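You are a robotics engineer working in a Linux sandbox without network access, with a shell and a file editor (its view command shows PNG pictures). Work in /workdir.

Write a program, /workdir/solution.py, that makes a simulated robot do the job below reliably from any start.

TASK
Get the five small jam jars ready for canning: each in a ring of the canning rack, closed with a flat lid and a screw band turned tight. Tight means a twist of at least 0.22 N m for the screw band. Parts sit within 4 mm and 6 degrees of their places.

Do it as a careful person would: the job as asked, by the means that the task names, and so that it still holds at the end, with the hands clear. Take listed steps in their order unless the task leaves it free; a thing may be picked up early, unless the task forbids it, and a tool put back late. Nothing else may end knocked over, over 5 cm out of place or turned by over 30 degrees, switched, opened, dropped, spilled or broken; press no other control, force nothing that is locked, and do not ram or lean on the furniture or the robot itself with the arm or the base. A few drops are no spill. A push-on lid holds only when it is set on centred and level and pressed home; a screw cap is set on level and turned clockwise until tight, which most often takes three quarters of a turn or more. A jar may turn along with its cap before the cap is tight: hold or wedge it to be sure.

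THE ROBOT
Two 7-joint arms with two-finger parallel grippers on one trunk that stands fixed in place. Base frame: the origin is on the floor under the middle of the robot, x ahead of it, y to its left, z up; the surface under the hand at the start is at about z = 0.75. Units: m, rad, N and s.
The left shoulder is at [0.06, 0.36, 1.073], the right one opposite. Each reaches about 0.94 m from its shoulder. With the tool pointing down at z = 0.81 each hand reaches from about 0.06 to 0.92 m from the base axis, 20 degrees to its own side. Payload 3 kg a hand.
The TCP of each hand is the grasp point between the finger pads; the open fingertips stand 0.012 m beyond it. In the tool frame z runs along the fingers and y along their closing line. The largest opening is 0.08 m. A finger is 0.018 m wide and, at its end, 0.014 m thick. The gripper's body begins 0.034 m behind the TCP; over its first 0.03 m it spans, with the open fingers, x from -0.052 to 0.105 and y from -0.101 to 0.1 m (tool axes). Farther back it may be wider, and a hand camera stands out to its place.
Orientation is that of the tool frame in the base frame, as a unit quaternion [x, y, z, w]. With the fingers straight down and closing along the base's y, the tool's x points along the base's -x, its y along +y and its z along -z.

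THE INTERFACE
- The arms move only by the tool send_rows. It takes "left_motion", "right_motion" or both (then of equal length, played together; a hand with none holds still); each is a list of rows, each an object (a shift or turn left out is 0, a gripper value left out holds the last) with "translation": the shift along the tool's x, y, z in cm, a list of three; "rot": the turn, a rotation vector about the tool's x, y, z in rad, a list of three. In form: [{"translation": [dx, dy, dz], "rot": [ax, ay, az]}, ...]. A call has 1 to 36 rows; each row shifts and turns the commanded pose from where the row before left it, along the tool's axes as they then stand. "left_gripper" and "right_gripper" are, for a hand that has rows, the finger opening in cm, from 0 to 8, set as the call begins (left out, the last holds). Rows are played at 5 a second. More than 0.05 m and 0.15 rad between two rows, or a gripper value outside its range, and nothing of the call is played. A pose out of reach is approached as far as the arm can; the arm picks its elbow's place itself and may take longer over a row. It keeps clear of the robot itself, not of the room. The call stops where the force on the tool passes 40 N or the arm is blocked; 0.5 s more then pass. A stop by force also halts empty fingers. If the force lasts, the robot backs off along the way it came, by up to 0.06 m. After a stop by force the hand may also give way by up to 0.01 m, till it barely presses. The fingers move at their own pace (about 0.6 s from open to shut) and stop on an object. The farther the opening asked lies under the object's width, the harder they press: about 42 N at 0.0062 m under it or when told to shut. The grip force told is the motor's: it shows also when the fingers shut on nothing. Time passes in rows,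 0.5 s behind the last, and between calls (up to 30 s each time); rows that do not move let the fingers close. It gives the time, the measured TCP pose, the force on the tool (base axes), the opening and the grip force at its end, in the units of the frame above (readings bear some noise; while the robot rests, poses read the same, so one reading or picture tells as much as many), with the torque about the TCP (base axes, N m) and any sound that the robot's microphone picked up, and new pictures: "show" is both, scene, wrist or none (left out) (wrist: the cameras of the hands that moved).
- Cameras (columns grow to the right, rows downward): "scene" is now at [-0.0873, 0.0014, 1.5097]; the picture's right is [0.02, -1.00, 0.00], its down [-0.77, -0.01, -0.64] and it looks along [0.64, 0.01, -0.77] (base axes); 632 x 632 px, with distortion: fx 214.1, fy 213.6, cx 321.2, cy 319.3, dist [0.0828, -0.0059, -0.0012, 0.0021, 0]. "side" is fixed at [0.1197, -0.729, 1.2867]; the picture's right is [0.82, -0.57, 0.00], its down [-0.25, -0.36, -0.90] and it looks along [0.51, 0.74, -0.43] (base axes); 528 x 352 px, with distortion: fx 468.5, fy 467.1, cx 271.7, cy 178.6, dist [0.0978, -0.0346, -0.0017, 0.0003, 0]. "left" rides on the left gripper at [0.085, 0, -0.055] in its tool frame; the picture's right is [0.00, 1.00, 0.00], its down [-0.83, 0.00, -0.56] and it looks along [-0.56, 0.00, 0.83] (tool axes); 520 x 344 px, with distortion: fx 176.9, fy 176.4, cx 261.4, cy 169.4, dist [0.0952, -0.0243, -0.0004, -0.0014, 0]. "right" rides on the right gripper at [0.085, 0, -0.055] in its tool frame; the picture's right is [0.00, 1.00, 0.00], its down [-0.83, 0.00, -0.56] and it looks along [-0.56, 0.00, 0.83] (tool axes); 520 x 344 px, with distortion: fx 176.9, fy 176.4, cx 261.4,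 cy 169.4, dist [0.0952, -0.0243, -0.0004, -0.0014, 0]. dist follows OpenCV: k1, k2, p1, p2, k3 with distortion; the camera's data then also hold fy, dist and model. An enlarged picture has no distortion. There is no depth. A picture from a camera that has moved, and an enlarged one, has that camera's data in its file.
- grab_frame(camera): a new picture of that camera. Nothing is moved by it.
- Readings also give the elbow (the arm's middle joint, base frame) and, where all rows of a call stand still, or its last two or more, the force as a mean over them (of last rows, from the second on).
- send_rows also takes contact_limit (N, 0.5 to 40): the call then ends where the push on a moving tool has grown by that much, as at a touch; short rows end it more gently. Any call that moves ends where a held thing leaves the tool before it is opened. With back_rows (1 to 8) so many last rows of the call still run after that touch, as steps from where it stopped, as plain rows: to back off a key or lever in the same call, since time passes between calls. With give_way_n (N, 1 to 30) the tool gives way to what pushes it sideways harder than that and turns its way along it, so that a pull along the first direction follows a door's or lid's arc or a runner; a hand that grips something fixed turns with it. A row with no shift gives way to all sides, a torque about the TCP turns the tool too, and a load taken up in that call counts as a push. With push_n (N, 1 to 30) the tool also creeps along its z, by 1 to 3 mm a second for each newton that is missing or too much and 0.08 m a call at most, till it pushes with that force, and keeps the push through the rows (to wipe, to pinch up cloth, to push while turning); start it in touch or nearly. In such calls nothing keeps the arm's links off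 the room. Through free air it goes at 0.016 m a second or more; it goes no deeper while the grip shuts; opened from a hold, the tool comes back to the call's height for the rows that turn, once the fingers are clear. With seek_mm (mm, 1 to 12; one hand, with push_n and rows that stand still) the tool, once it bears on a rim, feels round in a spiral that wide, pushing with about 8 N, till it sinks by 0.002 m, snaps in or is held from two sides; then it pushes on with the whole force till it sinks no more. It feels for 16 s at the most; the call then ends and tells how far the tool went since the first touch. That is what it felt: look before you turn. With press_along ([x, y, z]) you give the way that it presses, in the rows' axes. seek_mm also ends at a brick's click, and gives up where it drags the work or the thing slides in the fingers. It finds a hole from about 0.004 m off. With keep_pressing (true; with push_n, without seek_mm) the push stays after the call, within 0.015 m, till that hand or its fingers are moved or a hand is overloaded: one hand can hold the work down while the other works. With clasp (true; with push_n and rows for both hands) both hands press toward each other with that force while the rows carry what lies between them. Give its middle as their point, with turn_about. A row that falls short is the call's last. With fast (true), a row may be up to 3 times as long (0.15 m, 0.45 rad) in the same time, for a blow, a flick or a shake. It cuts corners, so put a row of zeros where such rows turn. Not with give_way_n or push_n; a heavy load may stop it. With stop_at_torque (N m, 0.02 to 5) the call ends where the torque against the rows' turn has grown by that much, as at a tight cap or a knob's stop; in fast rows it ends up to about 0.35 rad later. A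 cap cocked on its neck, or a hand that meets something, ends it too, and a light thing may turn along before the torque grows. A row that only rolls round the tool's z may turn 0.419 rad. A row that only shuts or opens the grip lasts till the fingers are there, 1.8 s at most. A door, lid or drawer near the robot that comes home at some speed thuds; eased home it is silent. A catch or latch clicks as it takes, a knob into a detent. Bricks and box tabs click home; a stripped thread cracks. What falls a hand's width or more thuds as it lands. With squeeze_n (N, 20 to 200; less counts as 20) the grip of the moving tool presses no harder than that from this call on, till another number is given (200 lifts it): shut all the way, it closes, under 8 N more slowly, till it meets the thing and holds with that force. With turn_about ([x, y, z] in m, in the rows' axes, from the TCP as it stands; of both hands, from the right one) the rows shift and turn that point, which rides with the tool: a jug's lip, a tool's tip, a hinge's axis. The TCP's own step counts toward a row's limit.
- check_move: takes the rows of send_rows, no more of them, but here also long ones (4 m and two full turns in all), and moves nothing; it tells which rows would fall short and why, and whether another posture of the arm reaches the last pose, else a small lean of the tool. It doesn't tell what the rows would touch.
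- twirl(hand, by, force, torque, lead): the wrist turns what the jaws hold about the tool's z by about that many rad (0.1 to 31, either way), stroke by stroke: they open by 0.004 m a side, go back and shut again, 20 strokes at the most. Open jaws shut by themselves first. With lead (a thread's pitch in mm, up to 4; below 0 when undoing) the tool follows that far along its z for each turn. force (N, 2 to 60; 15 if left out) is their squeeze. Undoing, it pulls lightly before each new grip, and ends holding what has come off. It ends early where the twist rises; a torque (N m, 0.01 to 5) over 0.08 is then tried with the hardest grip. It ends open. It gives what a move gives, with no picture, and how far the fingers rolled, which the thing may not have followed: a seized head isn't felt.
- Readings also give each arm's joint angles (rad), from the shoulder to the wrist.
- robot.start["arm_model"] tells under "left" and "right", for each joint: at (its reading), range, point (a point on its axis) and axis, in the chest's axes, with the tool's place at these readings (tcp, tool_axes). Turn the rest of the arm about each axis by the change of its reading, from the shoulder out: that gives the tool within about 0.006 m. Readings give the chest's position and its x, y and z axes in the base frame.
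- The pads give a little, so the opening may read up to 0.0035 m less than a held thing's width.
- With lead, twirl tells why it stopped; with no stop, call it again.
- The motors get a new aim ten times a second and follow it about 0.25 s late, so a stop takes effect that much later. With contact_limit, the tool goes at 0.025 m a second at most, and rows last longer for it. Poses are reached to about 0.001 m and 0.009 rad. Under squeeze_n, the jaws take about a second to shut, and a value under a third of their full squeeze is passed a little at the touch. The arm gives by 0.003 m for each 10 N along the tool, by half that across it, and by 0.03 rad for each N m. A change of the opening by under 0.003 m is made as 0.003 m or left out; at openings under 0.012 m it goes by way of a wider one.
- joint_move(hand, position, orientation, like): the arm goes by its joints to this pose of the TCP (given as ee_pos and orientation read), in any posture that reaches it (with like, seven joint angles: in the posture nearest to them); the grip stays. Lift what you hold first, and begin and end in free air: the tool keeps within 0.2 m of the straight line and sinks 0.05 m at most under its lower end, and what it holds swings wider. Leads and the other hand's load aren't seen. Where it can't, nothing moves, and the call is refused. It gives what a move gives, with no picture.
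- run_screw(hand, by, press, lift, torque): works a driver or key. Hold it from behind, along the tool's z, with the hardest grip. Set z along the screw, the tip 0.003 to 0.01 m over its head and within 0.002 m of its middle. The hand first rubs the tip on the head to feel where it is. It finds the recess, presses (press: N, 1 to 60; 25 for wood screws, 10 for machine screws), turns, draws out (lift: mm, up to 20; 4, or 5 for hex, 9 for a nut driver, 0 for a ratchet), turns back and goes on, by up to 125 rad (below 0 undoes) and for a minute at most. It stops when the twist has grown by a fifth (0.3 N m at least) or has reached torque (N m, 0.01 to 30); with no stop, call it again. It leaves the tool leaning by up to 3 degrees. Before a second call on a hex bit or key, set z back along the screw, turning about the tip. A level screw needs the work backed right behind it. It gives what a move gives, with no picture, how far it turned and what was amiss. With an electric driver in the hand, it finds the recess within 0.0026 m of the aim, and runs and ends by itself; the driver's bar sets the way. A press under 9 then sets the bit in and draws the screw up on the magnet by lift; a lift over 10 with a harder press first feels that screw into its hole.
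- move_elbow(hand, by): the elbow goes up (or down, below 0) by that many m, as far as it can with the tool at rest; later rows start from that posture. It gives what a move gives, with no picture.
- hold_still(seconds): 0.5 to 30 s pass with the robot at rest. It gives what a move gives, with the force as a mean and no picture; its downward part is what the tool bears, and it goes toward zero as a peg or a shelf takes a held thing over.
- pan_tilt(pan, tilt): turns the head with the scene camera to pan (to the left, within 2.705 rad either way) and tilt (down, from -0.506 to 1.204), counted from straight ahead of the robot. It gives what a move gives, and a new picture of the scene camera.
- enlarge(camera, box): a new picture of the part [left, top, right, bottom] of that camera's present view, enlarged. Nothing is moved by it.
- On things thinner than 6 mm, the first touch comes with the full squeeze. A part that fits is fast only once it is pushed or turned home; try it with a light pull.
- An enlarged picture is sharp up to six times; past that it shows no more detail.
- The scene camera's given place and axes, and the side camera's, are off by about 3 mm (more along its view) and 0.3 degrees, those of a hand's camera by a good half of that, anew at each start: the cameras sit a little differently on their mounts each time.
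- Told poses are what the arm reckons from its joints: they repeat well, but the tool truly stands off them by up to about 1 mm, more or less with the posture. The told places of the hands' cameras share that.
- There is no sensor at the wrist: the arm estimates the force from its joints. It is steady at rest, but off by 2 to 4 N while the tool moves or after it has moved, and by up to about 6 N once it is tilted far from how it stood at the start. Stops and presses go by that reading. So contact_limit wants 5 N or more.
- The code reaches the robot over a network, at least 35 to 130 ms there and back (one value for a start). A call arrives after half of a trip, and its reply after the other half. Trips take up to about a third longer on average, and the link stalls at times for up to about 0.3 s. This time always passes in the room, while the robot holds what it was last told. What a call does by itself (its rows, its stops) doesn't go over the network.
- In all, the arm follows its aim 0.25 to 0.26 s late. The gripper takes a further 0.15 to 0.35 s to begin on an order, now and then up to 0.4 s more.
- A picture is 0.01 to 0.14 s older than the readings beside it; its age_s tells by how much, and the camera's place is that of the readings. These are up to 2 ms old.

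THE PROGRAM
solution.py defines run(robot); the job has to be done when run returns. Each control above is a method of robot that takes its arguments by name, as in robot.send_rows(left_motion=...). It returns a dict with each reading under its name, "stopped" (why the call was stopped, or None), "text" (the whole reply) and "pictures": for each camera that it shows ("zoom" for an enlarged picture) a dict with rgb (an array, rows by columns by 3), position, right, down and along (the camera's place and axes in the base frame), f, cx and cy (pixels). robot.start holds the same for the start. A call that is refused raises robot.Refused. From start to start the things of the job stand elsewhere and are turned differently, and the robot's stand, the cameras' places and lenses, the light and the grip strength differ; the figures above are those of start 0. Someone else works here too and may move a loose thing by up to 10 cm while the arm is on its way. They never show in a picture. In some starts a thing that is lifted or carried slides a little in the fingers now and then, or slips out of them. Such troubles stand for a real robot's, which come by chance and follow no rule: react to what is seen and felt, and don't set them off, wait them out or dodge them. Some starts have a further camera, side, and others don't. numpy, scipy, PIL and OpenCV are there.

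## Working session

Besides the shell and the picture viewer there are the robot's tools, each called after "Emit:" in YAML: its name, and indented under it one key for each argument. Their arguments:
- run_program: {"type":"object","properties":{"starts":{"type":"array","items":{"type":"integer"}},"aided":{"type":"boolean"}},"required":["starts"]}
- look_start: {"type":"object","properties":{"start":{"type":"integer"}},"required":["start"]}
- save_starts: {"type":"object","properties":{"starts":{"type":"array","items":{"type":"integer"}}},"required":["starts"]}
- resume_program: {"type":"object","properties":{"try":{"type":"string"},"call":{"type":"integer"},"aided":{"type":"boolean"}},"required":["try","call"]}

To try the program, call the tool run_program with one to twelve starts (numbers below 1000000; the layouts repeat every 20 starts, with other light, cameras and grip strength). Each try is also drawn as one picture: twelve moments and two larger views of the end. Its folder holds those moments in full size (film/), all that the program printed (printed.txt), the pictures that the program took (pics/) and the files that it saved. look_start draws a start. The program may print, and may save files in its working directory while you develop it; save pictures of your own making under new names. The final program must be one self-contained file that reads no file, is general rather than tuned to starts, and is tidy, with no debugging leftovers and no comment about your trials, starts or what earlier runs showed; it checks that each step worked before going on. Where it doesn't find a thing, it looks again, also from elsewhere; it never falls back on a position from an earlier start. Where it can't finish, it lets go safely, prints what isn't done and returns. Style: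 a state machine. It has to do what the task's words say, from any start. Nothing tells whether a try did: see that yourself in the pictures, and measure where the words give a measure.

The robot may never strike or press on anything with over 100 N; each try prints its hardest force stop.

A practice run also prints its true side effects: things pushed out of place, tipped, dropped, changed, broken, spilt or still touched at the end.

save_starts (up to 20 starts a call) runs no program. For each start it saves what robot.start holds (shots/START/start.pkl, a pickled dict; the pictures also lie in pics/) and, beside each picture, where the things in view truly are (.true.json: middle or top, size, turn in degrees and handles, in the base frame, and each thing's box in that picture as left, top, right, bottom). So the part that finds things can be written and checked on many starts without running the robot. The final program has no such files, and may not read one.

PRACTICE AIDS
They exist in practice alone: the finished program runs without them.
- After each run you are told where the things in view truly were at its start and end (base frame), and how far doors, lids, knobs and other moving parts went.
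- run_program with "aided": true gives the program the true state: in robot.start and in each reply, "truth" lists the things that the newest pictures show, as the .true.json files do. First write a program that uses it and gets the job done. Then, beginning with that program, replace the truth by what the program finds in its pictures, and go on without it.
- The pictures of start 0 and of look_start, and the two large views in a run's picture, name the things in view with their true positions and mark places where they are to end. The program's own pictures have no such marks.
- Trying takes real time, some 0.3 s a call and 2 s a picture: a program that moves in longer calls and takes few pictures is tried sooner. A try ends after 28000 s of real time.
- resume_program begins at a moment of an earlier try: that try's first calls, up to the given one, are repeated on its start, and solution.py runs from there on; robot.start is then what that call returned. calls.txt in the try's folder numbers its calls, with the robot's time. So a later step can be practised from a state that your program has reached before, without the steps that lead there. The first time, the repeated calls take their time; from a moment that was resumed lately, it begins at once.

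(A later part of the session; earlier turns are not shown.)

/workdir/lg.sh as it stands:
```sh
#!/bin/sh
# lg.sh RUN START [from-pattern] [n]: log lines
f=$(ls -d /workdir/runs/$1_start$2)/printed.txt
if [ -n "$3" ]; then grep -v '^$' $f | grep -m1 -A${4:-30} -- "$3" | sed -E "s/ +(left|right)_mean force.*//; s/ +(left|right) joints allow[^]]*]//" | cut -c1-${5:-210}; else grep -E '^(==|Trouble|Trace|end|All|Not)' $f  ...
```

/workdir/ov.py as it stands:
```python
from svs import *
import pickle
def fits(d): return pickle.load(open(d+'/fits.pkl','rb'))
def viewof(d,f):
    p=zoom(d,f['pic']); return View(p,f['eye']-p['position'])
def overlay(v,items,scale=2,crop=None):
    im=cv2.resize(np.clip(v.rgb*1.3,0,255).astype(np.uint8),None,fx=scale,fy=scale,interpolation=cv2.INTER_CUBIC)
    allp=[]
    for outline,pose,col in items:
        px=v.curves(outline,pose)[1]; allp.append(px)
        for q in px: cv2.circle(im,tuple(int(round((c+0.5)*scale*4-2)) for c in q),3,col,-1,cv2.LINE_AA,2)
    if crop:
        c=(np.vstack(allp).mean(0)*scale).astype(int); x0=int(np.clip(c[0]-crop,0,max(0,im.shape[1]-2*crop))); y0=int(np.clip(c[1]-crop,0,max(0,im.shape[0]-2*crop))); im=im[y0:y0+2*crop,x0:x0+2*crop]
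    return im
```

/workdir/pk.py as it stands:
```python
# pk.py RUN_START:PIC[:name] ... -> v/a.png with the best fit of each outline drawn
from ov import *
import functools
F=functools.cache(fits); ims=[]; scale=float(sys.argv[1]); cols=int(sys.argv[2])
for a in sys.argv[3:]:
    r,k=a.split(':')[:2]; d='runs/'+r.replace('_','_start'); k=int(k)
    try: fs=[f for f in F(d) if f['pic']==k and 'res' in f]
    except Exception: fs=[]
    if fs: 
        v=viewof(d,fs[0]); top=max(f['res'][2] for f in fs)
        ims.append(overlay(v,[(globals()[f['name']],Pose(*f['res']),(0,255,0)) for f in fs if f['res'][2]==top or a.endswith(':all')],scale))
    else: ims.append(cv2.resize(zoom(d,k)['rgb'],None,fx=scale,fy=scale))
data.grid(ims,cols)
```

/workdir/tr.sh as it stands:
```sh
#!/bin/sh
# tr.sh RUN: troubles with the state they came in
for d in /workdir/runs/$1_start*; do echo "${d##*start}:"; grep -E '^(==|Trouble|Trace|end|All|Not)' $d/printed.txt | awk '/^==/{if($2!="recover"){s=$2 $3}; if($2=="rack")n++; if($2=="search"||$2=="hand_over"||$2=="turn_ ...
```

Emit:
run_program:
  starts: [122,135,128,132,133,136,131,139,124,120,126,129]
  aided: true

```text
start 122: the program ran to its end; ended at 1661 s after 770 calls; force stops 0; side effects: none; picture: runs/019_start122/film.png
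truly, at the start (base frame, m): canning rack middle [0.705, 0.081, 0.774], turned -90.0 degrees; small jam jar middle [0.788, 0.245, 0.799], turned 81.0 degrees; flat lid middle [0.548, -0.011, 0.781], turned -90.0 degrees; small jam jar middle [0.616, 0.552, 0.777], turned -178.0 degrees; flat lid middle [0.548, -0.086, 0.781], turned -90.0 degrees; small jam jar middle [0.745, 0.56, 0.777], turned -7.0 degrees; flat lid middle [0.548, -0.161, 0.781], turned -90.0 degrees; small jam jar middle [0.606, 0.263, 0.799], turned 45.0 degrees; flat lid middle [0.548, -0.236, 0.781], turned -90.0 degrees; small jam jar middle [0.552, 0.356, 0.799], turned -51.0 degrees; flat lid middle [0.548, -0.311, 0.781], turned -90.0 degrees; screw band middle [0.776, -0.151, 0.769], turned 28.0 degrees; screw band middle [0.773, -0.293, 0.769], turned 76.0 degrees; screw band middle [0.747, -0.386, 0.757], turned -17.0 degrees; screw band middle [0.668, -0.083, 0.769], turned 162.0 degrees; screw band middle [0.636, -0.214, 0.769], turned -118.0 degrees
truly, at the end (base frame, m): canning rack middle [0.705, 0.081, 0.774], turned -90.0 degrees; small jam jar middle [0.728, 0.011, 0.803], turned -169.0 degrees; flat lid middle [0.779, 0.081, 0.84], turned -41.0 degrees; small jam jar middle [0.727, 0.152, 0.803], turned 80.0 degrees; flat lid middle [0.728, 0.011, 0.84], turned 73.0 degrees; small jam jar middle [0.645, 0.037, 0.803], turned 70.0 degrees; flat lid middle [0.727, 0.152, 0.84], turned 106.0 degrees; small jam jar middle [0.415, -0.046, 0.787], turned 38.0 degrees; flat lid middle [0.645, 0.037, 0.84], turned 109.0 degrees; small jam jar middle [0.779, 0.081, 0.803], turned -57.0 degrees; flat lid middle [0.415, -0.046, 0.824], turned -13.0 degrees; screw band middle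 [0.727, 0.152, 0.836], turned -72.0 degrees; screw band middle [0.645, 0.037, 0.836], turned -18.0 degrees; screw band middle [0.415, -0.046, 0.82], turned 54.0 degrees; screw band middle [0.779, 0.081, 0.836], turned -114.0 degrees; screw band middle [0.728, 0.011, 0.836], turned 145.0 degrees

start 135: the program ran to its end; ended at 1339 s after 688 calls; force stops 0; side effects: none; picture: runs/019_start135/film.png
truly, at the start (base frame, m): canning rack middle [0.792, 0.073, 0.774], turned -86.0 degrees; small jam jar middle [0.779, 0.291, 0.799], turned 159.0 degrees; flat lid middle [0.598, -0.011, 0.781], turned -90.0 degrees; small jam jar middle [0.686, 0.389, 0.799], turned -58.0 degrees; flat lid middle [0.598, -0.086, 0.781], turned -90.0 degrees; small jam jar middle [0.757, 0.562, 0.777], turned 4.0 degrees; flat lid middle [0.598, -0.161, 0.781], turned -90.0 degrees; small jam jar middle [0.692, 0.246, 0.799], turned -92.0 degrees; flat lid middle [0.598, -0.236, 0.781], turned -90.0 degrees; small jam jar middle [0.584, 0.41, 0.799], turned 21.0 degrees; flat lid middle [0.598, -0.311, 0.781], turned -90.0 degrees; screw band middle [0.774, -0.15, 0.769], turned 94.0 degrees; screw band middle [0.854, -0.305, 0.769], turned -1.0 degrees; screw band middle [0.655, -0.398, 0.757], turned 144.0 degrees; screw band middle [0.677, -0.152, 0.769], turned 33.0 degrees; screw band middle [0.715, -0.296, 0.769], turned 93.0 degrees
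truly, at the end (base frame, m): canning rack middle [0.792, 0.073, 0.774], turned -86.0 degrees; small jam jar middle [0.811, 0.145, 0.803], turned -122.0 degrees; flat lid middle [0.864, 0.079, 0.84], turned 33.0 degrees; small jam jar middle [0.736, 0.026, 0.803], turned 5.0 degrees; flat lid middle [0.821, 0.004, 0.84], turned 168.0 degrees; small jam jar middle [0.73, 0.112, 0.803], turned -98.0 degrees; flat lid middle [0.811, 0.145, 0.84], turned 53.0 degrees; small jam jar middle [0.865, 0.078, 0.803], turned -16.0 degrees; flat lid middle [0.736, 0.026, 0.84], turned 52.0 degrees; small jam jar middle [0.821, 0.004, 0.803], turned -151.0 degrees; flat lid middle [0.73, 0.112, 0.84], turned 74.0 degrees; screw band middle [0.736, 0.026, 0.836], turned 11.0 degrees; screw band middle [0.73, 0.112, 0.836], turned 178.0 degrees; screw band middle [0.821, 0.004, 0.836], turned 88.0 degrees; screw band middle [0.865, 0.078, 0.836], turned -112.0 degrees; screw band middle [0.811, 0.145, 0.836], turned -13.0 degrees

start 128: the program ran to its end; ended at 1331 s after 637 calls; force stops 0; side effects: none; picture: runs/019_start128/film.png
truly, at the start (base frame, m): canning rack middle [0.811, 0.088, 0.774], turned -92.0 degrees; small jam jar middle [0.824, 0.29, 0.799], turned 45.0 degrees; flat lid middle [0.652, 0.001, 0.781], turned -92.0 degrees; small jam jar middle [0.715, 0.5, 0.799], turned -71.0 degrees; flat lid middle [0.65, -0.074, 0.781], turned -92.0 degrees; small jam jar middle [0.9, 0.389, 0.799], turned 71.0 degrees; flat lid middle [0.648, -0.149, 0.781], turned -92.0 degrees; small jam jar middle [0.707, 0.28, 0.799], turned 16.0 degrees; flat lid middle [0.645, -0.224, 0.781], turned -92.0 degrees; small jam jar middle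 [0.681, 0.416, 0.799], turned 66.0 degrees; flat lid middle [0.643, -0.299, 0.781], turned -92.0 degrees; screw band middle [0.839, -0.127, 0.769], turned -90.0 degrees; screw band middle [0.8, -0.326, 0.769], turned 15.0 degrees; screw band middle [0.691, -0.401, 0.757], turned -56.0 degrees; screw band middle [0.732, -0.134, 0.769], turned -115.0 degrees; screw band middle [0.897, -0.221, 0.769], turned 63.0 degrees
truly, at the end (base frame, m): canning rack middle [0.811, 0.088, 0.774], turned -92.0 degrees; small jam jar middle [0.833, 0.017, 0.803], turned 148.0 degrees; flat lid middle [0.886, 0.086, 0.84], turned 81.0 degrees; small jam jar middle [0.754, 0.133, 0.803], turned 17.0 degrees; flat lid middle [0.837, 0.158, 0.84], turned 78.0 degrees; small jam jar middle [0.751, 0.047, 0.803], turned 1.0 degrees; flat lid middle [0.833, 0.017, 0.84], turned 77.0 degrees; small jam jar middle [0.886, 0.086, 0.803], turned 136.0 degrees; flat lid middle [0.754, 0.133, 0.84], turned 86.0 degrees; small jam jar middle [0.837, 0.158, 0.803], turned 167.0 degrees; flat lid middle [0.751, 0.047, 0.84], turned 83.0 degrees; screw band middle [0.833, 0.017, 0.836], turned -41.0 degrees; screw band middle [0.754, 0.133, 0.836], turned -74.0 degrees; screw band middle [0.837, 0.158, 0.836], turned -50.0 degrees; screw band middle [0.886, 0.086, 0.836], turned 150.0 degrees; screw band middle [0.751, 0.047, 0.836], turned 115.0 degrees

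start 132: the program ran to its end; ended at 1314 s after 672 calls; force stops 0; side effects: none; picture: runs/019_start132/film.png
truly, at the start (base frame, m): canning rack middle [0.761, -0.004, 0.774], turned -90.0 degrees; small jam jar middle [0.771, 0.173, 0.799], turned -1.0 degrees; flat lid middle [0.605, -0.097, 0.781], turned -90.0 degrees; small jam jar middle [0.677, 0.302, 0.799], turned 74.0 degrees; flat lid middle [0.605, -0.172, 0.781], turned -90.0 degrees; small jam jar middle [0.834, 0.275, 0.799], turned -52.0 degrees; flat lid middle [0.606, -0.247, 0.781], turned -90.0 degrees; small jam jar middle [0.662, 0.187, 0.799], turned -38.0 degrees; flat lid middle [0.606, -0.322, 0.781], turned -90.0 degrees; small jam jar middle [0.629, 0.387, 0.799], turned -16.0 degrees; flat lid middle [0.607, -0.397, 0.781], turned -90.0 degrees; screw band middle [0.79, -0.177, 0.769], turned 83.0 degrees; screw band middle [0.734, -0.375, 0.769], turned 0.0 degrees; screw band middle [0.736, -0.501, 0.757], turned -32.0 degrees; screw band middle [0.697, -0.223, 0.769], turned -176.0 degrees; screw band middle [0.848, -0.442, 0.767], turned -155.0 degrees
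truly, at the end (base frame, m): canning rack middle [0.761, -0.004, 0.774], turned -90.0 degrees; small jam jar middle [0.786, -0.074, 0.803], turned 87.0 degrees; flat lid middle [0.834, -0.003, 0.84], turned 72.0 degrees; small jam jar middle [0.784, 0.065, 0.803], turned -143.0 degrees; flat lid middle [0.786, -0.074, 0.84], turned 67.0 degrees; small jam jar middle [0.702, 0.04, 0.803], turned -56.0 degrees; flat lid middle [0.785, 0.065, 0.84], turned 128.0 degrees; small jam jar middle [0.835, -0.004, 0.803], turned 75.0 degrees; flat lid middle [0.703, -0.047, 0.84], turned 103.0 degrees; small jam jar middle [0.703, -0.047, 0.803], turned 88.0 degrees; flat lid middle [0.703, 0.04, 0.84], turned -6.0 degrees; screw band middle [0.786, -0.074, 0.836], turned -90.0 degrees; screw band middle [0.784, 0.065, 0.836], turned -50.0 degrees; screw band middle [0.703, -0.047, 0.836], turned -155.0 degrees; screw band middle [0.835, -0.004, 0.836], turned 93.0 degrees; screw band middle [0.702, 0.04, 0.836], turned -142.0 degrees

start 133: the program ran to its end; ended at 1207 s after 598 calls; force stops 0; side effects: none; picture: runs/019_start133/film.png
truly, at the start (base frame, m): canning rack middle [0.717, 0.195, 0.774], turned -91.0 degrees; small jam jar middle [0.78, 0.374, 0.799], turned -116.0 degrees; flat lid middle [0.559, 0.105, 0.781], turned -91.0 degrees; small jam jar middle [0.781, 0.455, 0.799], turned 92.0 degrees; flat lid middle [0.558, 0.03, 0.781], turned -91.0 degrees; small jam jar middle [0.458, 0.389, 0.777], turned -91.0 degrees; flat lid middle [0.557, -0.045, 0.781], turned -91.0 degrees; small jam jar middle [0.682, 0.387, 0.799], turned 135.0 degrees; flat lid middle [0.556, -0.12, 0.781], turned -91.0 degrees; small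 jam jar middle [0.588, 0.503, 0.799], turned -63.0 degrees; flat lid middle [0.555, -0.195, 0.781], turned -91.0 degrees; screw band middle [0.754, 0.0, 0.769], turned -21.0 degrees; screw band middle [0.776, -0.089, 0.769], turned -171.0 degrees; screw band middle [0.713, -0.288, 0.757], turned -90.0 degrees; screw band middle [0.667, -0.011, 0.769], turned -128.0 degrees; screw band middle [0.68, -0.101, 0.769], turned -14.0 degrees
truly, at the end (base frame, m): canning rack middle [0.717, 0.195, 0.774], turned -91.0 degrees; small jam jar middle [0.74, 0.123, 0.803], turned 9.0 degrees; flat lid middle [0.792, 0.193, 0.84], turned 82.0 degrees; small jam jar middle [0.658, 0.151, 0.803], turned -159.0 degrees; flat lid middle [0.743, 0.266, 0.84], turned 84.0 degrees; small jam jar middle [0.792, 0.193, 0.803], turned 158.0 degrees; flat lid middle [0.74, 0.124, 0.84], turned 93.0 degrees; small jam jar middle [0.742, 0.266, 0.803], turned -106.0 degrees; flat lid middle [0.659, 0.239, 0.84], turned 111.0 degrees; small jam jar middle [0.659, 0.239, 0.803], turned 59.0 degrees; flat lid middle [0.657, 0.152, 0.84], turned 96.0 degrees; screw band middle [0.74, 0.123, 0.836], turned -173.0 degrees; screw band middle [0.658, 0.151, 0.836], turned 48.0 degrees; screw band middle [0.659, 0.239, 0.836], turned 160.0 degrees; screw band middle [0.792, 0.193, 0.836], turned 107.0 degrees; screw band middle [0.742, 0.266, 0.836], turned -99.0 degrees

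start 136: the program ran to its end; ended at 1333 s after 669 calls; force stops 0; side effects: none; picture: runs/019_start136/film.png
truly, at the start (base frame, m): canning rack middle [0.717, 0.042, 0.774], turned -93.0 degrees; small jam jar middle [0.777, 0.207, 0.799], turned 168.0 degrees; flat lid middle [0.555, -0.041, 0.781], turned -93.0 degrees; small jam jar middle [0.781, 0.377, 0.799], turned -167.0 degrees; flat lid middle [0.551, -0.116, 0.781], turned -93.0 degrees; small jam jar middle [0.765, 0.476, 0.793], turned -149.0 degrees; flat lid middle [0.547, -0.191, 0.781], turned -93.0 degrees; small jam jar middle [0.663, 0.22, 0.799], turned -133.0 degrees; flat lid middle [0.543, -0.266, 0.781], turned -93.0 degrees; small jam jar middle [0.622, 0.441, 0.799], turned -44.0 degrees; flat lid middle [0.539, -0.341, 0.781], turned -93.0 degrees; screw band middle [0.767, -0.159, 0.769], turned -173.0 degrees; screw band middle [0.646, -0.422, 0.757], turned 136.0 degrees; screw band middle [0.777, -0.427, 0.757], turned 41.0 degrees; screw band middle [0.67, -0.18, 0.769], turned -93.0 degrees; screw band middle [0.661, -0.324, 0.769], turned 109.0 degrees
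truly, at the end (base frame, m): canning rack middle [0.717, 0.042, 0.774], turned -93.0 degrees; small jam jar middle [0.744, 0.111, 0.803], turned -84.0 degrees; flat lid middle [0.791, 0.037, 0.84], turned 71.0 degrees; small jam jar middle [0.66, 0.088, 0.803], turned -77.0 degrees; flat lid middle [0.744, 0.111, 0.84], turned 67.0 degrees; small jam jar middle [0.655, 0.002, 0.803], turned -81.0 degrees; flat lid middle [0.736, -0.03, 0.84], turned 137.0 degrees; small jam jar middle [0.791, 0.038, 0.803], turned -13.0 degrees; flat lid middle [0.66, 0.088, 0.84], turned 79.0 degrees; small jam jar middle [0.736, -0.029, 0.803], turned 104.0 degrees; flat lid middle [0.656, 0.002, 0.84], turned 71.0 degrees; screw band middle [0.66, 0.088, 0.836], turned 121.0 degrees; screw band middle [0.736, -0.029, 0.836], turned -164.0 degrees; screw band middle [0.655, 0.002, 0.836], turned 9.0 degrees; screw band middle [0.791, 0.038, 0.836], turned 164.0 degrees; screw band middle [0.744, 0.111, 0.836], turned 28.0 degrees

start 131: the simulator could not run this start; take another

start 139: the program ran to its end; ended at 1214 s after 583 calls; force stops 0; side effects: none; picture: runs/019_start139/film.png
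truly, at the start (base frame, m): canning rack middle [0.708, 0.127, 0.774], turned -91.0 degrees; small jam jar middle [0.789, 0.331, 0.799], turned -43.0 degrees; flat lid middle [0.549, 0.037, 0.781], turned -91.0 degrees; small jam jar middle [0.767, 0.431, 0.799], turned 80.0 degrees; flat lid middle [0.548, -0.038, 0.781], turned -91.0 degrees; small jam jar middle [0.71, 0.591, 0.777], turned -176.0 degrees; flat lid middle [0.547, -0.113, 0.781], turned -91.0 degrees; small jam jar middle [0.677, 0.293, 0.799], turned 178.0 degrees; flat lid middle [0.546, -0.188, 0.781], turned -91.0 degrees; small jam jar middle [0.6, 0.496, 0.799], turned 24.0 degrees; flat lid middle [0.545, -0.263, 0.781], turned -91.0 degrees; screw band middle [0.748, -0.081, 0.769], turned -150.0 degrees; screw band middle [0.797, -0.22, 0.769], turned 119.0 degrees; screw band middle [0.761, -0.343, 0.757], turned -56.0 degrees; screw band middle [0.669, -0.098, 0.769], turned -91.0 degrees; screw band middle [0.642, -0.232, 0.769], turned 56.0 degrees
truly, at the end (base frame, m): canning rack middle [0.708, 0.127, 0.774], turned -91.0 degrees; small jam jar middle [0.732, 0.196, 0.803], turned 58.0 degrees; flat lid middle [0.783, 0.125, 0.84], turned 85.0 degrees; small jam jar middle [0.649, 0.172, 0.803], turned -175.0 degrees; flat lid middle [0.732, 0.196, 0.84], turned 65.0 degrees; small jam jar middle [0.648, 0.085, 0.803], turned 167.0 degrees; flat lid middle [0.729, 0.055, 0.84], turned 60.0 degrees; small jam jar middle [0.782, 0.125, 0.803], turned -53.0 degrees; flat lid middle [0.649, 0.172, 0.84], turned 91.0 degrees; small jam jar middle [0.729, 0.055, 0.803], turned 97.0 degrees; flat lid middle [0.648, 0.085, 0.84], turned 87.0 degrees; screw band middle [0.729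, 0.055, 0.836], turned 19.0 degrees; screw band middle [0.648, 0.085, 0.836], turned 33.0 degrees; screw band middle [0.649, 0.172, 0.836], turned -64.0 degrees; screw band middle [0.782, 0.125, 0.836], turned -177.0 degrees; screw band middle [0.732, 0.196, 0.836], turned -44.0 degrees

start 124: the simulator could not run this start; take another

start 120: the program ran to its end; ended at 1194 s after 585 calls; force stops 0; side effects: none; picture: runs/019_start120/film.png
truly, at the start (base frame, m): canning rack middle [0.707, 0.088, 0.774], turned -92.0 degrees; small jam jar middle [0.788, 0.276, 0.799], turned 178.0 degrees; flat lid middle [0.547, 0.001, 0.781], turned -92.0 degrees; small jam jar middle [0.645, 0.357, 0.799], turned -65.0 degrees; flat lid middle [0.545, -0.074, 0.781], turned -92.0 degrees; small jam jar middle [0.765, 0.55, 0.777], turned 177.0 degrees; flat lid middle [0.542, -0.149, 0.781], turned -92.0 degrees; small jam jar middle [0.684, 0.266, 0.799], turned 35.0 degrees; flat lid middle [0.54, -0.224, 0.781], turned -92.0 degrees; small jam jar middle [0.542, 0.152, 0.799], turned -96.0 degrees; flat lid middle [0.537, -0.299, 0.781], turned -92.0 degrees; screw band middle [0.776, -0.105, 0.769], turned -92.0 degrees; screw band middle [0.752, -0.225, 0.769], turned -2.0 degrees; screw band middle [0.637, -0.352, 0.766], turned 73.0 degrees; screw band middle [0.619, -0.129, 0.769], turned -158.0 degrees; screw band middle [0.737, -0.341, 0.769], turned -113.0 degrees
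truly, at the end (base frame, m): canning rack middle [0.707, 0.088, 0.774], turned -92.0 degrees; small jam jar middle [0.649, 0.133, 0.803], turned -84.0 degrees; flat lid middle [0.781, 0.084, 0.84], turned 42.0 degrees; small jam jar middle [0.727, 0.017, 0.803], turned 5.0 degrees; flat lid middle [0.732, 0.157, 0.84], turned 49.0 degrees; small jam jar middle [0.646, 0.046, 0.803], turned 127.0 degrees; flat lid middle [0.727, 0.017, 0.84], turned 45.0 degrees; small jam jar middle [0.733, 0.157, 0.803], turned 124.0 degrees; flat lid middle [0.65, 0.133, 0.84], turned 72.0 degrees; small jam jar middle [0.781, 0.085, 0.803], turned 7.0 degrees; flat lid middle [0.646, 0.046, 0.84], turned 81.0 degrees; screw band middle [0.727, 0.017, 0.836], turned 150.0 degrees; screw band middle [0.649, 0.133, 0.836], turned -82.0 degrees; screw band middle [0.733, 0.157, 0.836], turned -122.0 degrees; screw band middle [0.781, 0.085, 0.836], turned 114.0 degrees; screw band middle [0.646, 0.046, 0.836], turned 149.0 degrees

start 126: the program ran to its end; ended at 914 s after 343 calls; force stops 0; side effects: none; picture: runs/019_start126/film.png
truly, at the start (base frame, m): canning rack middle [0.708, -0.036, 0.774], turned -92.0 degrees; small jam jar middle [0.728, 0.134, 0.799], turned 14.0 degrees; flat lid middle [0.548, -0.122, 0.781], turned -92.0 degrees; small jam jar middle [0.706, 0.341, 0.799], turned -90.0 degrees; flat lid middle [0.545, -0.197, 0.781], turned -92.0 degrees; small jam jar middle [0.45, 0.144, 0.777], turned 94.0 degrees; flat lid middle [0.542, -0.272, 0.781], turned -92.0 degrees; small jam jar middle [0.627, 0.163, 0.799], turned -129.0 degrees; flat lid middle [0.539, -0.347, 0.781], turned -92.0 degrees; small jam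 jar middle [0.615, 0.34, 0.799], turned -137.0 degrees; flat lid middle [0.536, -0.421, 0.781], turned -92.0 degrees; screw band middle [0.776, -0.229, 0.769], turned -92.0 degrees; screw band middle [0.612, -0.326, 0.769], turned 180.0 degrees; screw band middle [0.66, -0.479, 0.765], turned -81.0 degrees; screw band middle [0.636, -0.243, 0.769], turned -21.0 degrees; screw band middle [0.772, -0.507, 0.757], turned -46.0 degrees
truly, at the end (base frame, m): canning rack middle [0.708, -0.036, 0.774], turned -92.0 degrees; small jam jar middle [0.728, 0.134, 0.799], turned 14.0 degrees; flat lid middle [0.783, -0.039, 0.84], turned 10.0 degrees; small jam jar middle [0.706, 0.341, 0.799], turned -90.0 degrees; flat lid middle [0.417, -0.046, 0.826], turned -69.0 degrees; small jam jar middle [0.413, -0.049, 0.787], turned 5.0 degrees; flat lid middle [0.542, -0.272, 0.781], turned -92.0 degrees; small jam jar middle [0.783, -0.039, 0.803], turned -71.0 degrees; flat lid middle [0.539, -0.347, 0.781], turned -92.0 degrees; small jam jar middle [0.615, 0.34, 0.799], turned -137.0 degrees; flat lid middle [0.536, -0.421, 0.781], turned -92.0 degrees; screw band middle [0.776, -0.229, 0.769], turned -92.0 degrees; screw band middle [0.702, -0.322, 0.769], turned 179.0 degrees; screw band middle [0.66, -0.479, 0.765], turned -81.0 degrees; screw band middle [0.783, -0.039, 0.836], turned 158.0 degrees; screw band middle [0.772, -0.507, 0.757], turned -46.0 degrees

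start 129: the program ran to its end; ended at 1238 s after 614 calls; force stops 0; side effects: none; picture: runs/019_start129/film.png
truly, at the start (base frame, m): canning rack middle [0.705, 0.181, 0.774], turned -90.0 degrees; small jam jar middle [0.712, 0.373, 0.799], turned -75.0 degrees; flat lid middle [0.548, 0.089, 0.781], turned -90.0 degrees; small jam jar middle [0.74, 0.456, 0.799], turned -101.0 degrees; flat lid middle [0.548, 0.014, 0.781], turned -90.0 degrees; small jam jar middle [0.713, 0.551, 0.799], turned -114.0 degrees; flat lid middle [0.548, -0.061, 0.781], turned -90.0 degrees; small jam jar middle [0.601, 0.356, 0.799], turned 130.0 degrees; flat lid middle [0.548, -0.136, 0.781], turned -90.0 degrees; small jam jar middle [0.445, 0.354, 0.777], turned 92.0 degrees; flat lid middle [0.548, -0.211, 0.781], turned -90.0 degrees; screw band middle [0.78, -0.009, 0.769], turned -90.0 degrees; screw band middle [0.702, -0.281, 0.757], turned 65.0 degrees; screw band middle [0.677, -0.142, 0.769], turned -90.0 degrees; screw band middle [0.645, -0.03, 0.769], turned 47.0 degrees; screw band middle [0.794, -0.285, 0.757], turned -171.0 degrees
truly, at the end (base frame, m): canning rack middle [0.705, 0.181, 0.774], turned -90.0 degrees; small jam jar middle [0.729, 0.111, 0.803], turned 1.0 degrees; flat lid middle [0.781, 0.182, 0.84], turned 55.0 degrees; small jam jar middle [0.646, 0.224, 0.803], turned -46.0 degrees; flat lid middle [0.729, 0.252, 0.84], turned 44.0 degrees; small jam jar middle [0.645, 0.137, 0.803], turned -71.0 degrees; flat lid middle [0.729, 0.11, 0.84], turned 48.0 degrees; small jam jar middle [0.728, 0.252, 0.803], turned -148.0 degrees; flat lid middle [0.646, 0.224, 0.84], turned 40.0 degrees; small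 jam jar middle [0.78, 0.182, 0.803], turned -94.0 degrees; flat lid middle [0.645, 0.137, 0.84], turned 42.0 degrees; screw band middle [0.729, 0.111, 0.836], turned -72.0 degrees; screw band middle [0.646, 0.224, 0.836], turned -130.0 degrees; screw band middle [0.728, 0.252, 0.836], turned 142.0 degrees; screw band middle [0.78, 0.182, 0.836], turned -44.0 degrees; screw band middle [0.645, 0.137, 0.836], turned 129.0 degrees
```

```bash
cd /workdir; ./tr.sh 019 | cut -c1-140; ls runs/019_start131 runs/019_start124; tail -c 600 runs/019_start131/printed.txt
```

```text
120:
  All five jars stand closed in the rack.
  end 585 1192.6 2494
122:
  0 fetch_jar#6 the open jar is not where it was
  1 rack#108 the rack is not where it was
  2 fetch_jar#194 the open jar is not where it was
  3 fetch_jar#317 the open jar is not where it was
  4 fetch_jar#462 the open jar is not where it was
  5 fetch_jar#601 the open jar is not where it was
  6 rack#702 the rack is not where it was
  7 rack#760 the closed jar is not where it was
  Not done: 1 of the jars are not closed a
  end 770 1661.0 3613
124:
  0 fetch_jar#6 the jar is not where it stood
126:
  0 fetch_jar#6 the jar is not where it stood
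  0 fetch_jar#32 the jar is not where it stood
  1 put_band#209 the band does not go over the lid
  1 put_band#234 the band does not go over the lid
  1 put_band#261 the band does not go over the lid
  1 take_band#280 the fingers did not shut on the band
  1 put_band#303 the band does not go over the lid
  1 put_band#329 the band does not go over the lid
  Not done: 4 of the jars are not closed a
  end 343 913.7 2058
128:
  1 fetch_jar#129 the fingers met something at the open jar
  2 hand_over#301
  3 take_lid#407 no hand gets at the lid
  4 hand_over#550
  All five jars stand closed in the rack.
  end 637 1329.5 2903
129:
  0 fetch_jar#6 the jar is not where it stood
  2 hand_over#295
  All five jars stand closed in the rack.
  end 614 1236.6 2717
131:
132:
  1 fetch_jar#120 the fingers did not shut on the open jar
  4 take_band#495 no hand gets at the band
  4 hand_over#518
  5 rack#585 the jar does not go into its ring
  All five jars stand closed in the rack.
  end 672 1312.6 2691
133:
  0 fetch_jar#6 the left hand did not get through: None
  All five jars stand closed in the rack.
  end 598 1206.2 2658
135:
  2 rack#232 the jar does not go into its ring
  5 take_band#588 the fingers did not shut on the band
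  All five jars stand closed in the rack.
  end 688 1338.0 2938
136:
  2 fetch_jar#232 the open jar has slipped out
  2 put_lid#269 the lid has slipped out
  2 tighten#339 the closed jar has slipped out
  All five jars stand closed in the rack.
  end 669 1331.7 2769
139:
  All five jars stand closed in the rack.
  end 583 1213.0 2517
runs/019_start124:
pics
printed.txt
solution.py

runs/019_start131:
pics
printed.txt
solution.py
70,43 q56) (81,31 q70) (83,42 q66) (80,62 q0) B:(66,-32 q52) (68,-24 q54) (79,-5 q41) (74,-34 q55) l:(59,-26 q63) (59,-18 q58) (59,-3 q59) (59,-11 q61)
== fetch_jar #128 t224
  plan open jar left tilt0 roll49 cost0.34 stretch0.669
    #129 t234 joint_move left p[813.7,313.2,940.4] q0.0 
    #130 t235 l n1 gripper=7.4 p[813.7,313.4,905.7] F[-1.0, 0.9, -0.9] w73.9 q0.0,0.1 
  fit pic23 jar_mouth q0.75 p[815.1,310.6,759.9] tilt0.5 err [-0.2,-0.3,-2.1] tt0
  plan open jar left tilt0 roll49 cost0.34 stretch0.670
    #132 t237 l n3 gripper=7.4 p[814.1,310.5,857.2] F[-2.4, 1.4, -0.2] w73.9 q0.0,0.1 
```

```bash
cd /workdir; ./lg.sh 019 126 '== fetch_jar #6' 50 165 | grep -v "joint_move"; echo ....; grep -v '^$' runs/019_start126/printed.txt | grep -B34 -m1 "does not go over" | cut -c1-165
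```

```text
== fetch_jar #6 t6
  plan open jar left tilt0 roll44 cost0.19 stretch0.367
    #8 t19 l n3 gripper=7.4 p[452.4,141.4,892.1] F[-0.5, 0.3, 1.9] w74.0 q0.1,-0.0 
  fit pic3 jar_mouth q0.18 p[424.7,150.,749.2] tilt2.0 err [-24.8,7.2,9.1] tt90
  fit pic3 lidded_top q0.16 p[437.4,155.4,750.3] tilt8.7 err [-7.,10.9,9.9] tt90
  fit pic3 closed_top q0.16 p[435.3,160.2,756.9] tilt2.5 err [-197.8,402.1,57.9] tt0
  fit pic3 jar_mouth q0.26 p[436.,142.4,754.8] tilt14.7 err [-7.1,4.8,13.6] tt90
  fit pic3 jar_side q0.47 p[415.6,142.4,772.1] tilt86.9 err [2.4,1.2,-2.9] tt90
  fit pic3 closed_top q0.19 p[458.1,159.7,758.2] tilt22.1 err [-204.1,400.3,54.1] tt0
  fit pic3 closed_side q0.35 p[490.6,148.4,778.] tilt88.4 err [3.7,1.8,2.] tt90
  fit pic3 jar_mouth q0.22 p[427.,155.8,769.5] tilt7.4 err [-18.3,11.3,29.2] tt90
  fit pic3 lidded_top q0.17 p[420.8,155.6,762.3] tilt5.7 err [-32.6,12.7,22.1] tt90
  fit pic3 closed_top q0.14 p[431.8,158.1,766.5] tilt1.6 err [-205.9,401.8,67.5] tt0
  fit pic3 jar_mouth q0.22 p[420.6,148.1,771.7] tilt18.5 err [-18.3,7.8,29.8] tt90
  fit pic3 jar_side q0.25 p[408.8,141.8,785.1] tilt87.1 err [-4.8,4.,10.] tt90
  fit pic3 closed_top q0.20 p[428.,185.5,772.1] tilt18.8 err [-207.4,405.9,69.4] tt0
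  fit pic3 closed_side q0.28 p[476.5,148.5,788.9] tilt91.1 err [-10.4,1.7,11.2] tt90
  fit pic3 jar_mouth q0.18 p[426.7,156.8,785.1] tilt6.8 err [-27.3,14.6,44.8] tt90
  fit pic3 lidded_top q0.20 p[426.,143.8,787.] tilt9.9 err [-26.6,5.6,46.4] tt90
  fit pic3 closed_top q0.15 p[418.9,158.7,786.4] tilt1.2 err [-216.4,403.,87.4] tt0
  fit pic3 jar_mouth q0.19 p[435.4,174.2,792.1] tilt19.3 err [-23.6,22.,50.] tt90
  fit pic3 jar_side q0.20 p[436.1,179.5,812.7] tilt87.9 err [-8.2,-1.1,37.] tt90
  fit pic3 closed_top q0.15 p[427.2,169.2,791.7] tilt11.4 err [-220.1,404.1,91.3] tt0
  fit pic3 closed_side q0.19 p[441.3,114.1,813.4] tilt87.9 err [-9.5,7.1,37.7] tt90
  plan open jar left tilt70 roll-104 cost2.09 stretch0.425
    #10 t55 l n24 gripper=7.4 p[492.3,154.8,864.6] F[0.5, -0.2, 0.5] w74.0 q0.2,-2.8 
    #11 t56 l n3 gripper=7.4 p[477.9,149.9,818.6] F[-0.3, -2.0, -0.7] w74.0 q0.2,-2.8 
    #12 t59 l n11 contact_limit=7.0 p[465.2,146.1,775.] F[1.8, -1.3, 0.9] w74.0 q0.2,-2.9 stopped in row 11 (left hand): TOUCH, as far along as the tool got stopped 
    #13 t61 l n1 gripper=0.0 p[465.3,146.,775.1] F[2.4, -2.6, 0.0] w55.0 q0.2,-2.8 
    #14 t62 l n3  p[465.5,146.1,799.9] F[1.0, 0.5, -3.6] w55.0 q0.2,-2.8 
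    #15 t69 l n31  p[410.2,-49.9,850.4] F[-0.5, 0.4, -1.7] w55.0 q-0.2,0.8 
    #16 t73 l n19  p[410.6,-50.,820.2] F[-4.4, -0.2, -2.8] w55.0 q0.2,0.2 
    #17 t76 l n10 contact_limit=6.0 p[409.6,-49.6,803.3] F[-5.0, 1.0, 2.9] w55.0 q0.2,0.2 stopped in row 8 (left hand): TOUCH, as far along as the tool got stopped i
    #18 t77 l n5 contact_limit=6.0 p[409.6,-49.2,803.3] F[-5.4, 1.3, 2.6] w55.0 q0.2,0.2 stopped in row 3 (left hand): TOUCH, as far along as the tool got stopped in
    #19 t78 l n1 gripper=7.4 p[409.7,-49.7,803.3] F[-4.8, 0.9, 1.7] w74.1 q0.2,0.2 
    #20 t79 l n3  p[409.5,-2.9,821.] F[-5.6, -2.7, 0.9] w74.1 q0.1,0.2 
    #21 t84 l n19  p[320.5,579.8,999.8] F[0.4, -0.5, -0.6] w74.1 q-0.4,-0.5 
    #24 t89 r n3 gripper=8.0 p[410.2,-50.4,874.] F[1.2, -1.8, -1.4] w80.0 q0.1,-2.3 
  fit pic4 jar_mouth q0.20 p[409.3,-43.5,751.1] tilt0.0 err [-0.7,1.5,1.1] tt180
  fit pic4 lidded_top q0.21 p[413.9,-47.9,749.3] tilt2.6 err [3.1,-1.5,-0.8] tt180
  fit pic4 closed_top q0.20 p[420.2,-46.3,756.4] tilt0.0 err [-215.8,196.7,57.4] tt0
  fit pic4 jar_mouth q0.32 p[410.4,-40.8,752.8] tilt2.8 err [-0.1,2.5,2.8] tt180
  fit pic4 lidded_top q0.21 p[413.9,-47.9,749.3] tilt2.6 err [3.1,-1.5,-0.8] tt180
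  fit pic4 closed_top q0.21 p[419.3,-46.7,756.2] tilt0.7 err [-216.,196.7,57.2] tt0
Trouble: the jar is not where it stood
== recover #25 t89
    #26 t91 r n1 gripper=8.0 p[410.3,-50.4,874.3] F[1.0, -2.0, -1.3] w80.0 q0.1,-2.3 
    #27 t92 r n3  p[409.6,-50.5,924.] F[1.5, -0.4, -0.2] w80.0 q0.1,-2.4 
....
    #192 t583 r n6 contact_limit=7.0 p[544.3,-197.7,789.8] F[0.6, 0.1, 0.7] w61.9 q-0.0,-0.9 
    #193 t585 r n1 gripper=0.0 p[544.2,-197.8,790.] F[0.4, 0.1, 0.8] w46.6 q-0.0,-0.9 
    #194 t586 r n3  p[544.5,-197.8,814.7] F[2.1, -1.7, -1.0] w46.6 q-0.0,-0.9 
== put_lid #194 t586
    #195 t590 r n13  p[411.5,-50.9,885.6] F[3.2, -1.7, 0.5] w46.6 q0.2,-0.9 
  fit pic37 lid_top q0.55 p[411.1,-49.7,875.] tilt0.2 err [0.1,0.3,-0.] tt0
  inhand lid p[-1.1,0.3,10.6] was[-0.4,0.,11.] tilt[-0.  -0.2  0. ]
  fit pic37 jar_neck q0.40 p[413.4,-48.6,750.1] tilt0.0 err [0.4,0.4,0.1] tt180
    #197 t592 r n4  p[413.9,-49.6,840.7] F[0.7, -2.5, 0.0] w46.6 q0.2,-0.8 
    #198 t593 r n1  p[414.,-50.,837.] F[0.5, -1.2, -0.6] w46.6 q0.1,-0.9 
    #199 t594 r n1 gripper=6.2 p[413.8,-50.1,837.] F[2.7, -1.5, -0.4] w61.6 q0.1,-0.8 
== check_lid #199 t594
    #200 t596 r n1 gripper=6.2 p[413.3,-48.4,874.2] F[2.8, 0.0, 0.7] w61.6 q0.1,-0.9 
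  fit pic38 lid_top q0.58 p[413.3,-48.8,824.3] tilt0.2 err [-0.7,0.2,0.3] tt0
  fit pic38 jar_neck q0.40 p[413.5,-44.3,750.1] tilt0.0 err [0.5,4.7,0.1] tt180
== take_band #201 t596
  plan band right tilt0 roll-68 cost0.51 stretch0.480
    #202 t601 r n18 gripper=6.6 p[620.4,-326.7,846.9] F[1.6, -0.4, 2.0] w65.7 q-0.3,0.3 
  fit pic39 band_top q0.56 p[611.5,-326.4,762.3] tilt0.5 err [-0.6,-0.4,0.8] tt0
  plan band right tilt0 roll-48 cost0.27 stretch0.473
    #204 t604 r n6 gripper=6.6 p[611.3,-326.1,848.4] F[1.2, 0.4, 2.0] w65.7 q-0.2,-0.0 
  fit pic40 band_top q0.52 p[610.4,-326.8,763.2] tilt0.5 err [-1.6,-0.8,1.7] tt0
  plan band right tilt0 roll-48 cost0.34 stretch0.472
    #206 t606 r n3 gripper=6.6 p[610.,-327.4,797.8] F[1.2, -0.8, -0.2] w65.7 q-0.2,-0.1 
    #207 t608 r n6 contact_limit=7.0 p[610.5,-326.4,776.4] F[0.5, 1.5, -0.6] w65.7 q-0.2,-0.1 
    #208 t610 r n1 gripper=0.0 p[610.6,-326.6,776.4] F[0.8, 1.4, 0.3] w54.1 q-0.2,-0.1 
    #209 t611 r n3  p[610.,-326.4,802.] F[2.9, 0.1, 0.4] w54.1 q-0.2,-0.1 
== put_band #209 t611
    #210 t619 r n35  p[412.9,-49.2,888.3] F[2.2, -0.6, 1.4] w54.1 q0.4,-3.1 
  fit pic41 band_top q0.55 p[412.1,-50.1,875.2] tilt0.3 err [0.1,-0.1,0.7] tt1
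  inhand band p[-1.2,0.1,13.1] was[0.1,0.,14.4] tilt[ 0.   0.2 -0. ]
  fit pic41 jar_neck q0.51 p[410.,-51.2,750.1] tilt0.0 err [-3.,-2.2,0.1] tt180
    #212 t621 r n4  p[410.7,-50.4,842.4] F[2.1, -1.1, 0.1] w54.1 q0.3,-3.0 
    #213 t623 r n10 contact_limit=6.0 p[411.1,-50.1,841.4] F[1.4, -1.8, 1.3] w54.3 q0.3,-3.0 stopped in row 4 (right hand): TOUCH, as far along as the tool got stopp
Trouble: the band does not go over the lid
```

```bash
cd /workdir; for s in 124 129 133; do echo $s; ./lg.sh 019 $s '== fetch_jar #6' 48 150 | grep -v "joint_move" | grep -v "q0\.[12]"|awk '{print} /Trouble/{exit}'; done; python3 pk.py 1.5 2 019_126:3 019_126:4 019_129:3 019_129:4
```

```text
124
== fetch_jar #6 t6
  plan open jar left tilt0 roll46 cost0.21 stretch0.421
    #8 t18 l n3 gripper=7.4 p[528.6,177.4,894.5] F[1.8, 0.4, 0.5] w73.9 q-0.0,0.0 
  fit pic3 jar_mouth q0.51 p[543.9,179.4,751.7] tilt10.7 err [1.1,0.4,-3.9] tt15
  fit pic3 jar_mouth q0.65 p[547.4,177.1,755.8] tilt14.8 err [2.,-0.5,-0.4] tt15
  plan open jar left tilt0 roll46 cost0.19 stretch0.384
    #10 t22 l n3 gripper=7.4 p[511.8,178.4,895.3] F[1.1, 0.1, -0.5] w73.9 q-0.1,0.3 
  fit pic4 jar_mouth q0.47 p[543.3,178.3,750.9] tilt9.2 err [1.4,-0.4,-4.6] tt15
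  fit pic4 jar_mouth q0.62 p[547.8,176.3,756.] tilt14.7 err [2.4,-1.,-0.2] tt15
  plan open jar left tilt0 roll46 cost0.19 stretch0.384
    #12 t25 l n3 gripper=7.4 p[523.2,178.2,848.4] F[0.9, -1.3, 0.1] w73.9 q-0.1,0.4 
    #13 t28 l n11 contact_limit=7.0 p[534.9,177.4,804.3] F[1.3, 1.5, 1.7] w73.9 q-0.1,0.4 
    #14 t30 l n1 gripper=0.0 p[534.8,177.4,804.3] F[0.9, 1.2, 1.8] w55.4 q-0.1,0.4 
    #15 t31 l n3  p[534.4,176.9,828.7] F[1.7, -0.2, -2.6] w55.4 q-0.1,0.3 
    #16 t34 l n12  p[408.5,-48.6,819.8] F[-1.0, 0.4, -1.6] w55.4 q0.3,0.2 
    #19 t39 l n3  p[410.5,-50.1,849.9] F[0.4, 0.6, -0.4] w74.2 q0.3,0.1 
    #20 t40 l n4  p[410.1,-50.2,939.6] F[0.8, -0.3, -0.4] w74.2 q0.3,0.1 
  fit pic5 jar_mouth q0.07 p[408.9,-38.6,749.3] tilt0.0 err [4.9,-45.6,-0.7] tt0
  fit pic5 closed_top q0.08 p[434.5,-24.5,749.9] tilt0.0 err [-275.5,114.5,50.9] tt0
  fit pic5 jar_mouth q0.09 p[426.6,-32.5,749.9] tilt2.4 err [24.1,-39.,-0.1] tt0
Trouble: the jar is not where it stood
129
== fetch_jar #6 t6
  plan open jar left tilt0 roll45 cost0.15 stretch0.306
    #8 t18 l n3 gripper=7.4 p[446.9,359.9,891.4] F[0.9, 1.6, 1.5] w74.0 q0.3,-0.1 
  fit pic3 jar_side q0.65 p[482.9,354.7,779.7] tilt90.4 err [1.,-0.5,2.5] tt90
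  plan open jar left tilt66 roll45 cost1.68 stretch0.253
    #10 t32 l n6 gripper=7.4 p[394.8,334.2,863.9] F[0.9, 0.9, -0.6] w74.0 q1.8,-1.1 
    #11 t33 l n3 gripper=7.4 p[413.9,343.,819.9] F[-0.4, 0.0, -0.9] w74.0 q2.0,-1.2 
    #12 t36 l n11 contact_limit=7.0 p[433.1,353.2,779.2] F[-1.3, 1.2, -1.5] w74.0 q2.1,-1.3 
    #13 t38 l n1 gripper=0.0 p[433.1,353.4,779.4] F[-1.3, 1.1, -1.5] w55.4 q2.1,-1.3 
    #14 t39 l n3  p[432.6,353.5,804.] F[-1.7, -0.4, -4.1] w55.4 q2.0,-1.3 
    #15 t43 l n19  p[380.3,-50.3,851.3] F[1.7, 1.5, -2.6] w55.4 q1.9,0.2 
    #16 t48 l n18  p[380.2,-49.4,820.2] F[2.1, 3.5, 1.9] w55.4 q2.3,0.5 
    #17 t50 l n10 contact_limit=6.0 p[379.8,-51.4,798.4] F[2.3, 4.0, 4.4] w55.4 q2.4,0.5 stopped in row 10 (left hand): TOUCH, as far along as the too
    #18 t51 l n1 gripper=7.4 p[379.8,-51.4,798.4] F[2.1, 3.9, 4.6] w74.4 q2.4,0.5 
    #19 t53 l n3  p[379.,-5.5,818.5] F[1.4, 3.2, 3.1] w74.4 q2.3,0.4 
    #20 t57 l n18  p[320.8,580.7,998.5] F[1.1, -0.3, -0.3] w74.4 q2.1,0.0 
  fit pic4 jar_mouth q0.06 p[388.2,-72.4,747.3] tilt0.0 err [-52.8,0.6,-2.7] tt0
  fit pic4 jar_mouth q0.08 p[393.5,-68.7,751.1] tilt3.6 err [-49.1,2.6,1.1] tt0
Trouble: the jar is not where it stood
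133
== fetch_jar #6 t6
  plan open jar left tilt0 roll41 cost0.17 stretch0.325
    #8 t19 l n3 gripper=7.4 p[464.2,386.5,892.2] F[-0.3, 1.0, 3.1] w73.9 q0.3,-0.1 
  fit pic3 jar_side q0.56 p[497.1,386.5,772.7] tilt89.8 err [2.1,-1.9,-4.2] tt90
  plan open jar left tilt66 roll40 cost1.69 stretch0.268
    #10 t30 l n6 gripper=7.4 p[408.7,389.7,859.] F[2.1, 0.7, 2.7] w73.9 q-1.5,-0.8 
    #11 t31 l n3 gripper=7.4 p[428.5,387.9,814.6] F[0.7, -0.4, 2.9] w73.9 q-2.1,-0.7 
    #12 t34 l n11 contact_limit=7.0 p[449.5,387.8,774.6] F[1.3, 0.7, 2.9] w73.9 q-2.9,-0.2 
    #13 t35 l n1  p[449.4,387.9,774.5] F[1.4, 0.8, 2.9] w73.9 q-2.9,-0.2  left hand out of reach, approached as far as the arm can: row 1 (row 1: join
    #14 t36 l n1  p[447.4,387.9,774.2] F[2.2, -0.7, 4.0] w73.9 q-2.9,-0.2 
    #15 t36 l n1  p[447.3,387.9,774.2] F[2.3, -0.7, 3.8] w73.9 q-2.9,-0.2 
    #16 t38 l n1 gripper=0.0 p[447.7,387.4,774.3] F[2.1, -1.2, 2.5] w54.7 q-2.9,-0.2 
    #17 t39 l n3  p[447.1,387.5,798.4] F[1.4, 1.4, -0.2] w54.7 q-2.7,-0.3 
    #18 t42 l n20  p[439.5,301.8,850.3] F[1.5, 0.8, 0.9] w54.7 q-2.5,-0.7  left hand out of reach, approached as far as the arm can: row 7 (row 7: joi
Trouble: the left hand did not get through: None
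```

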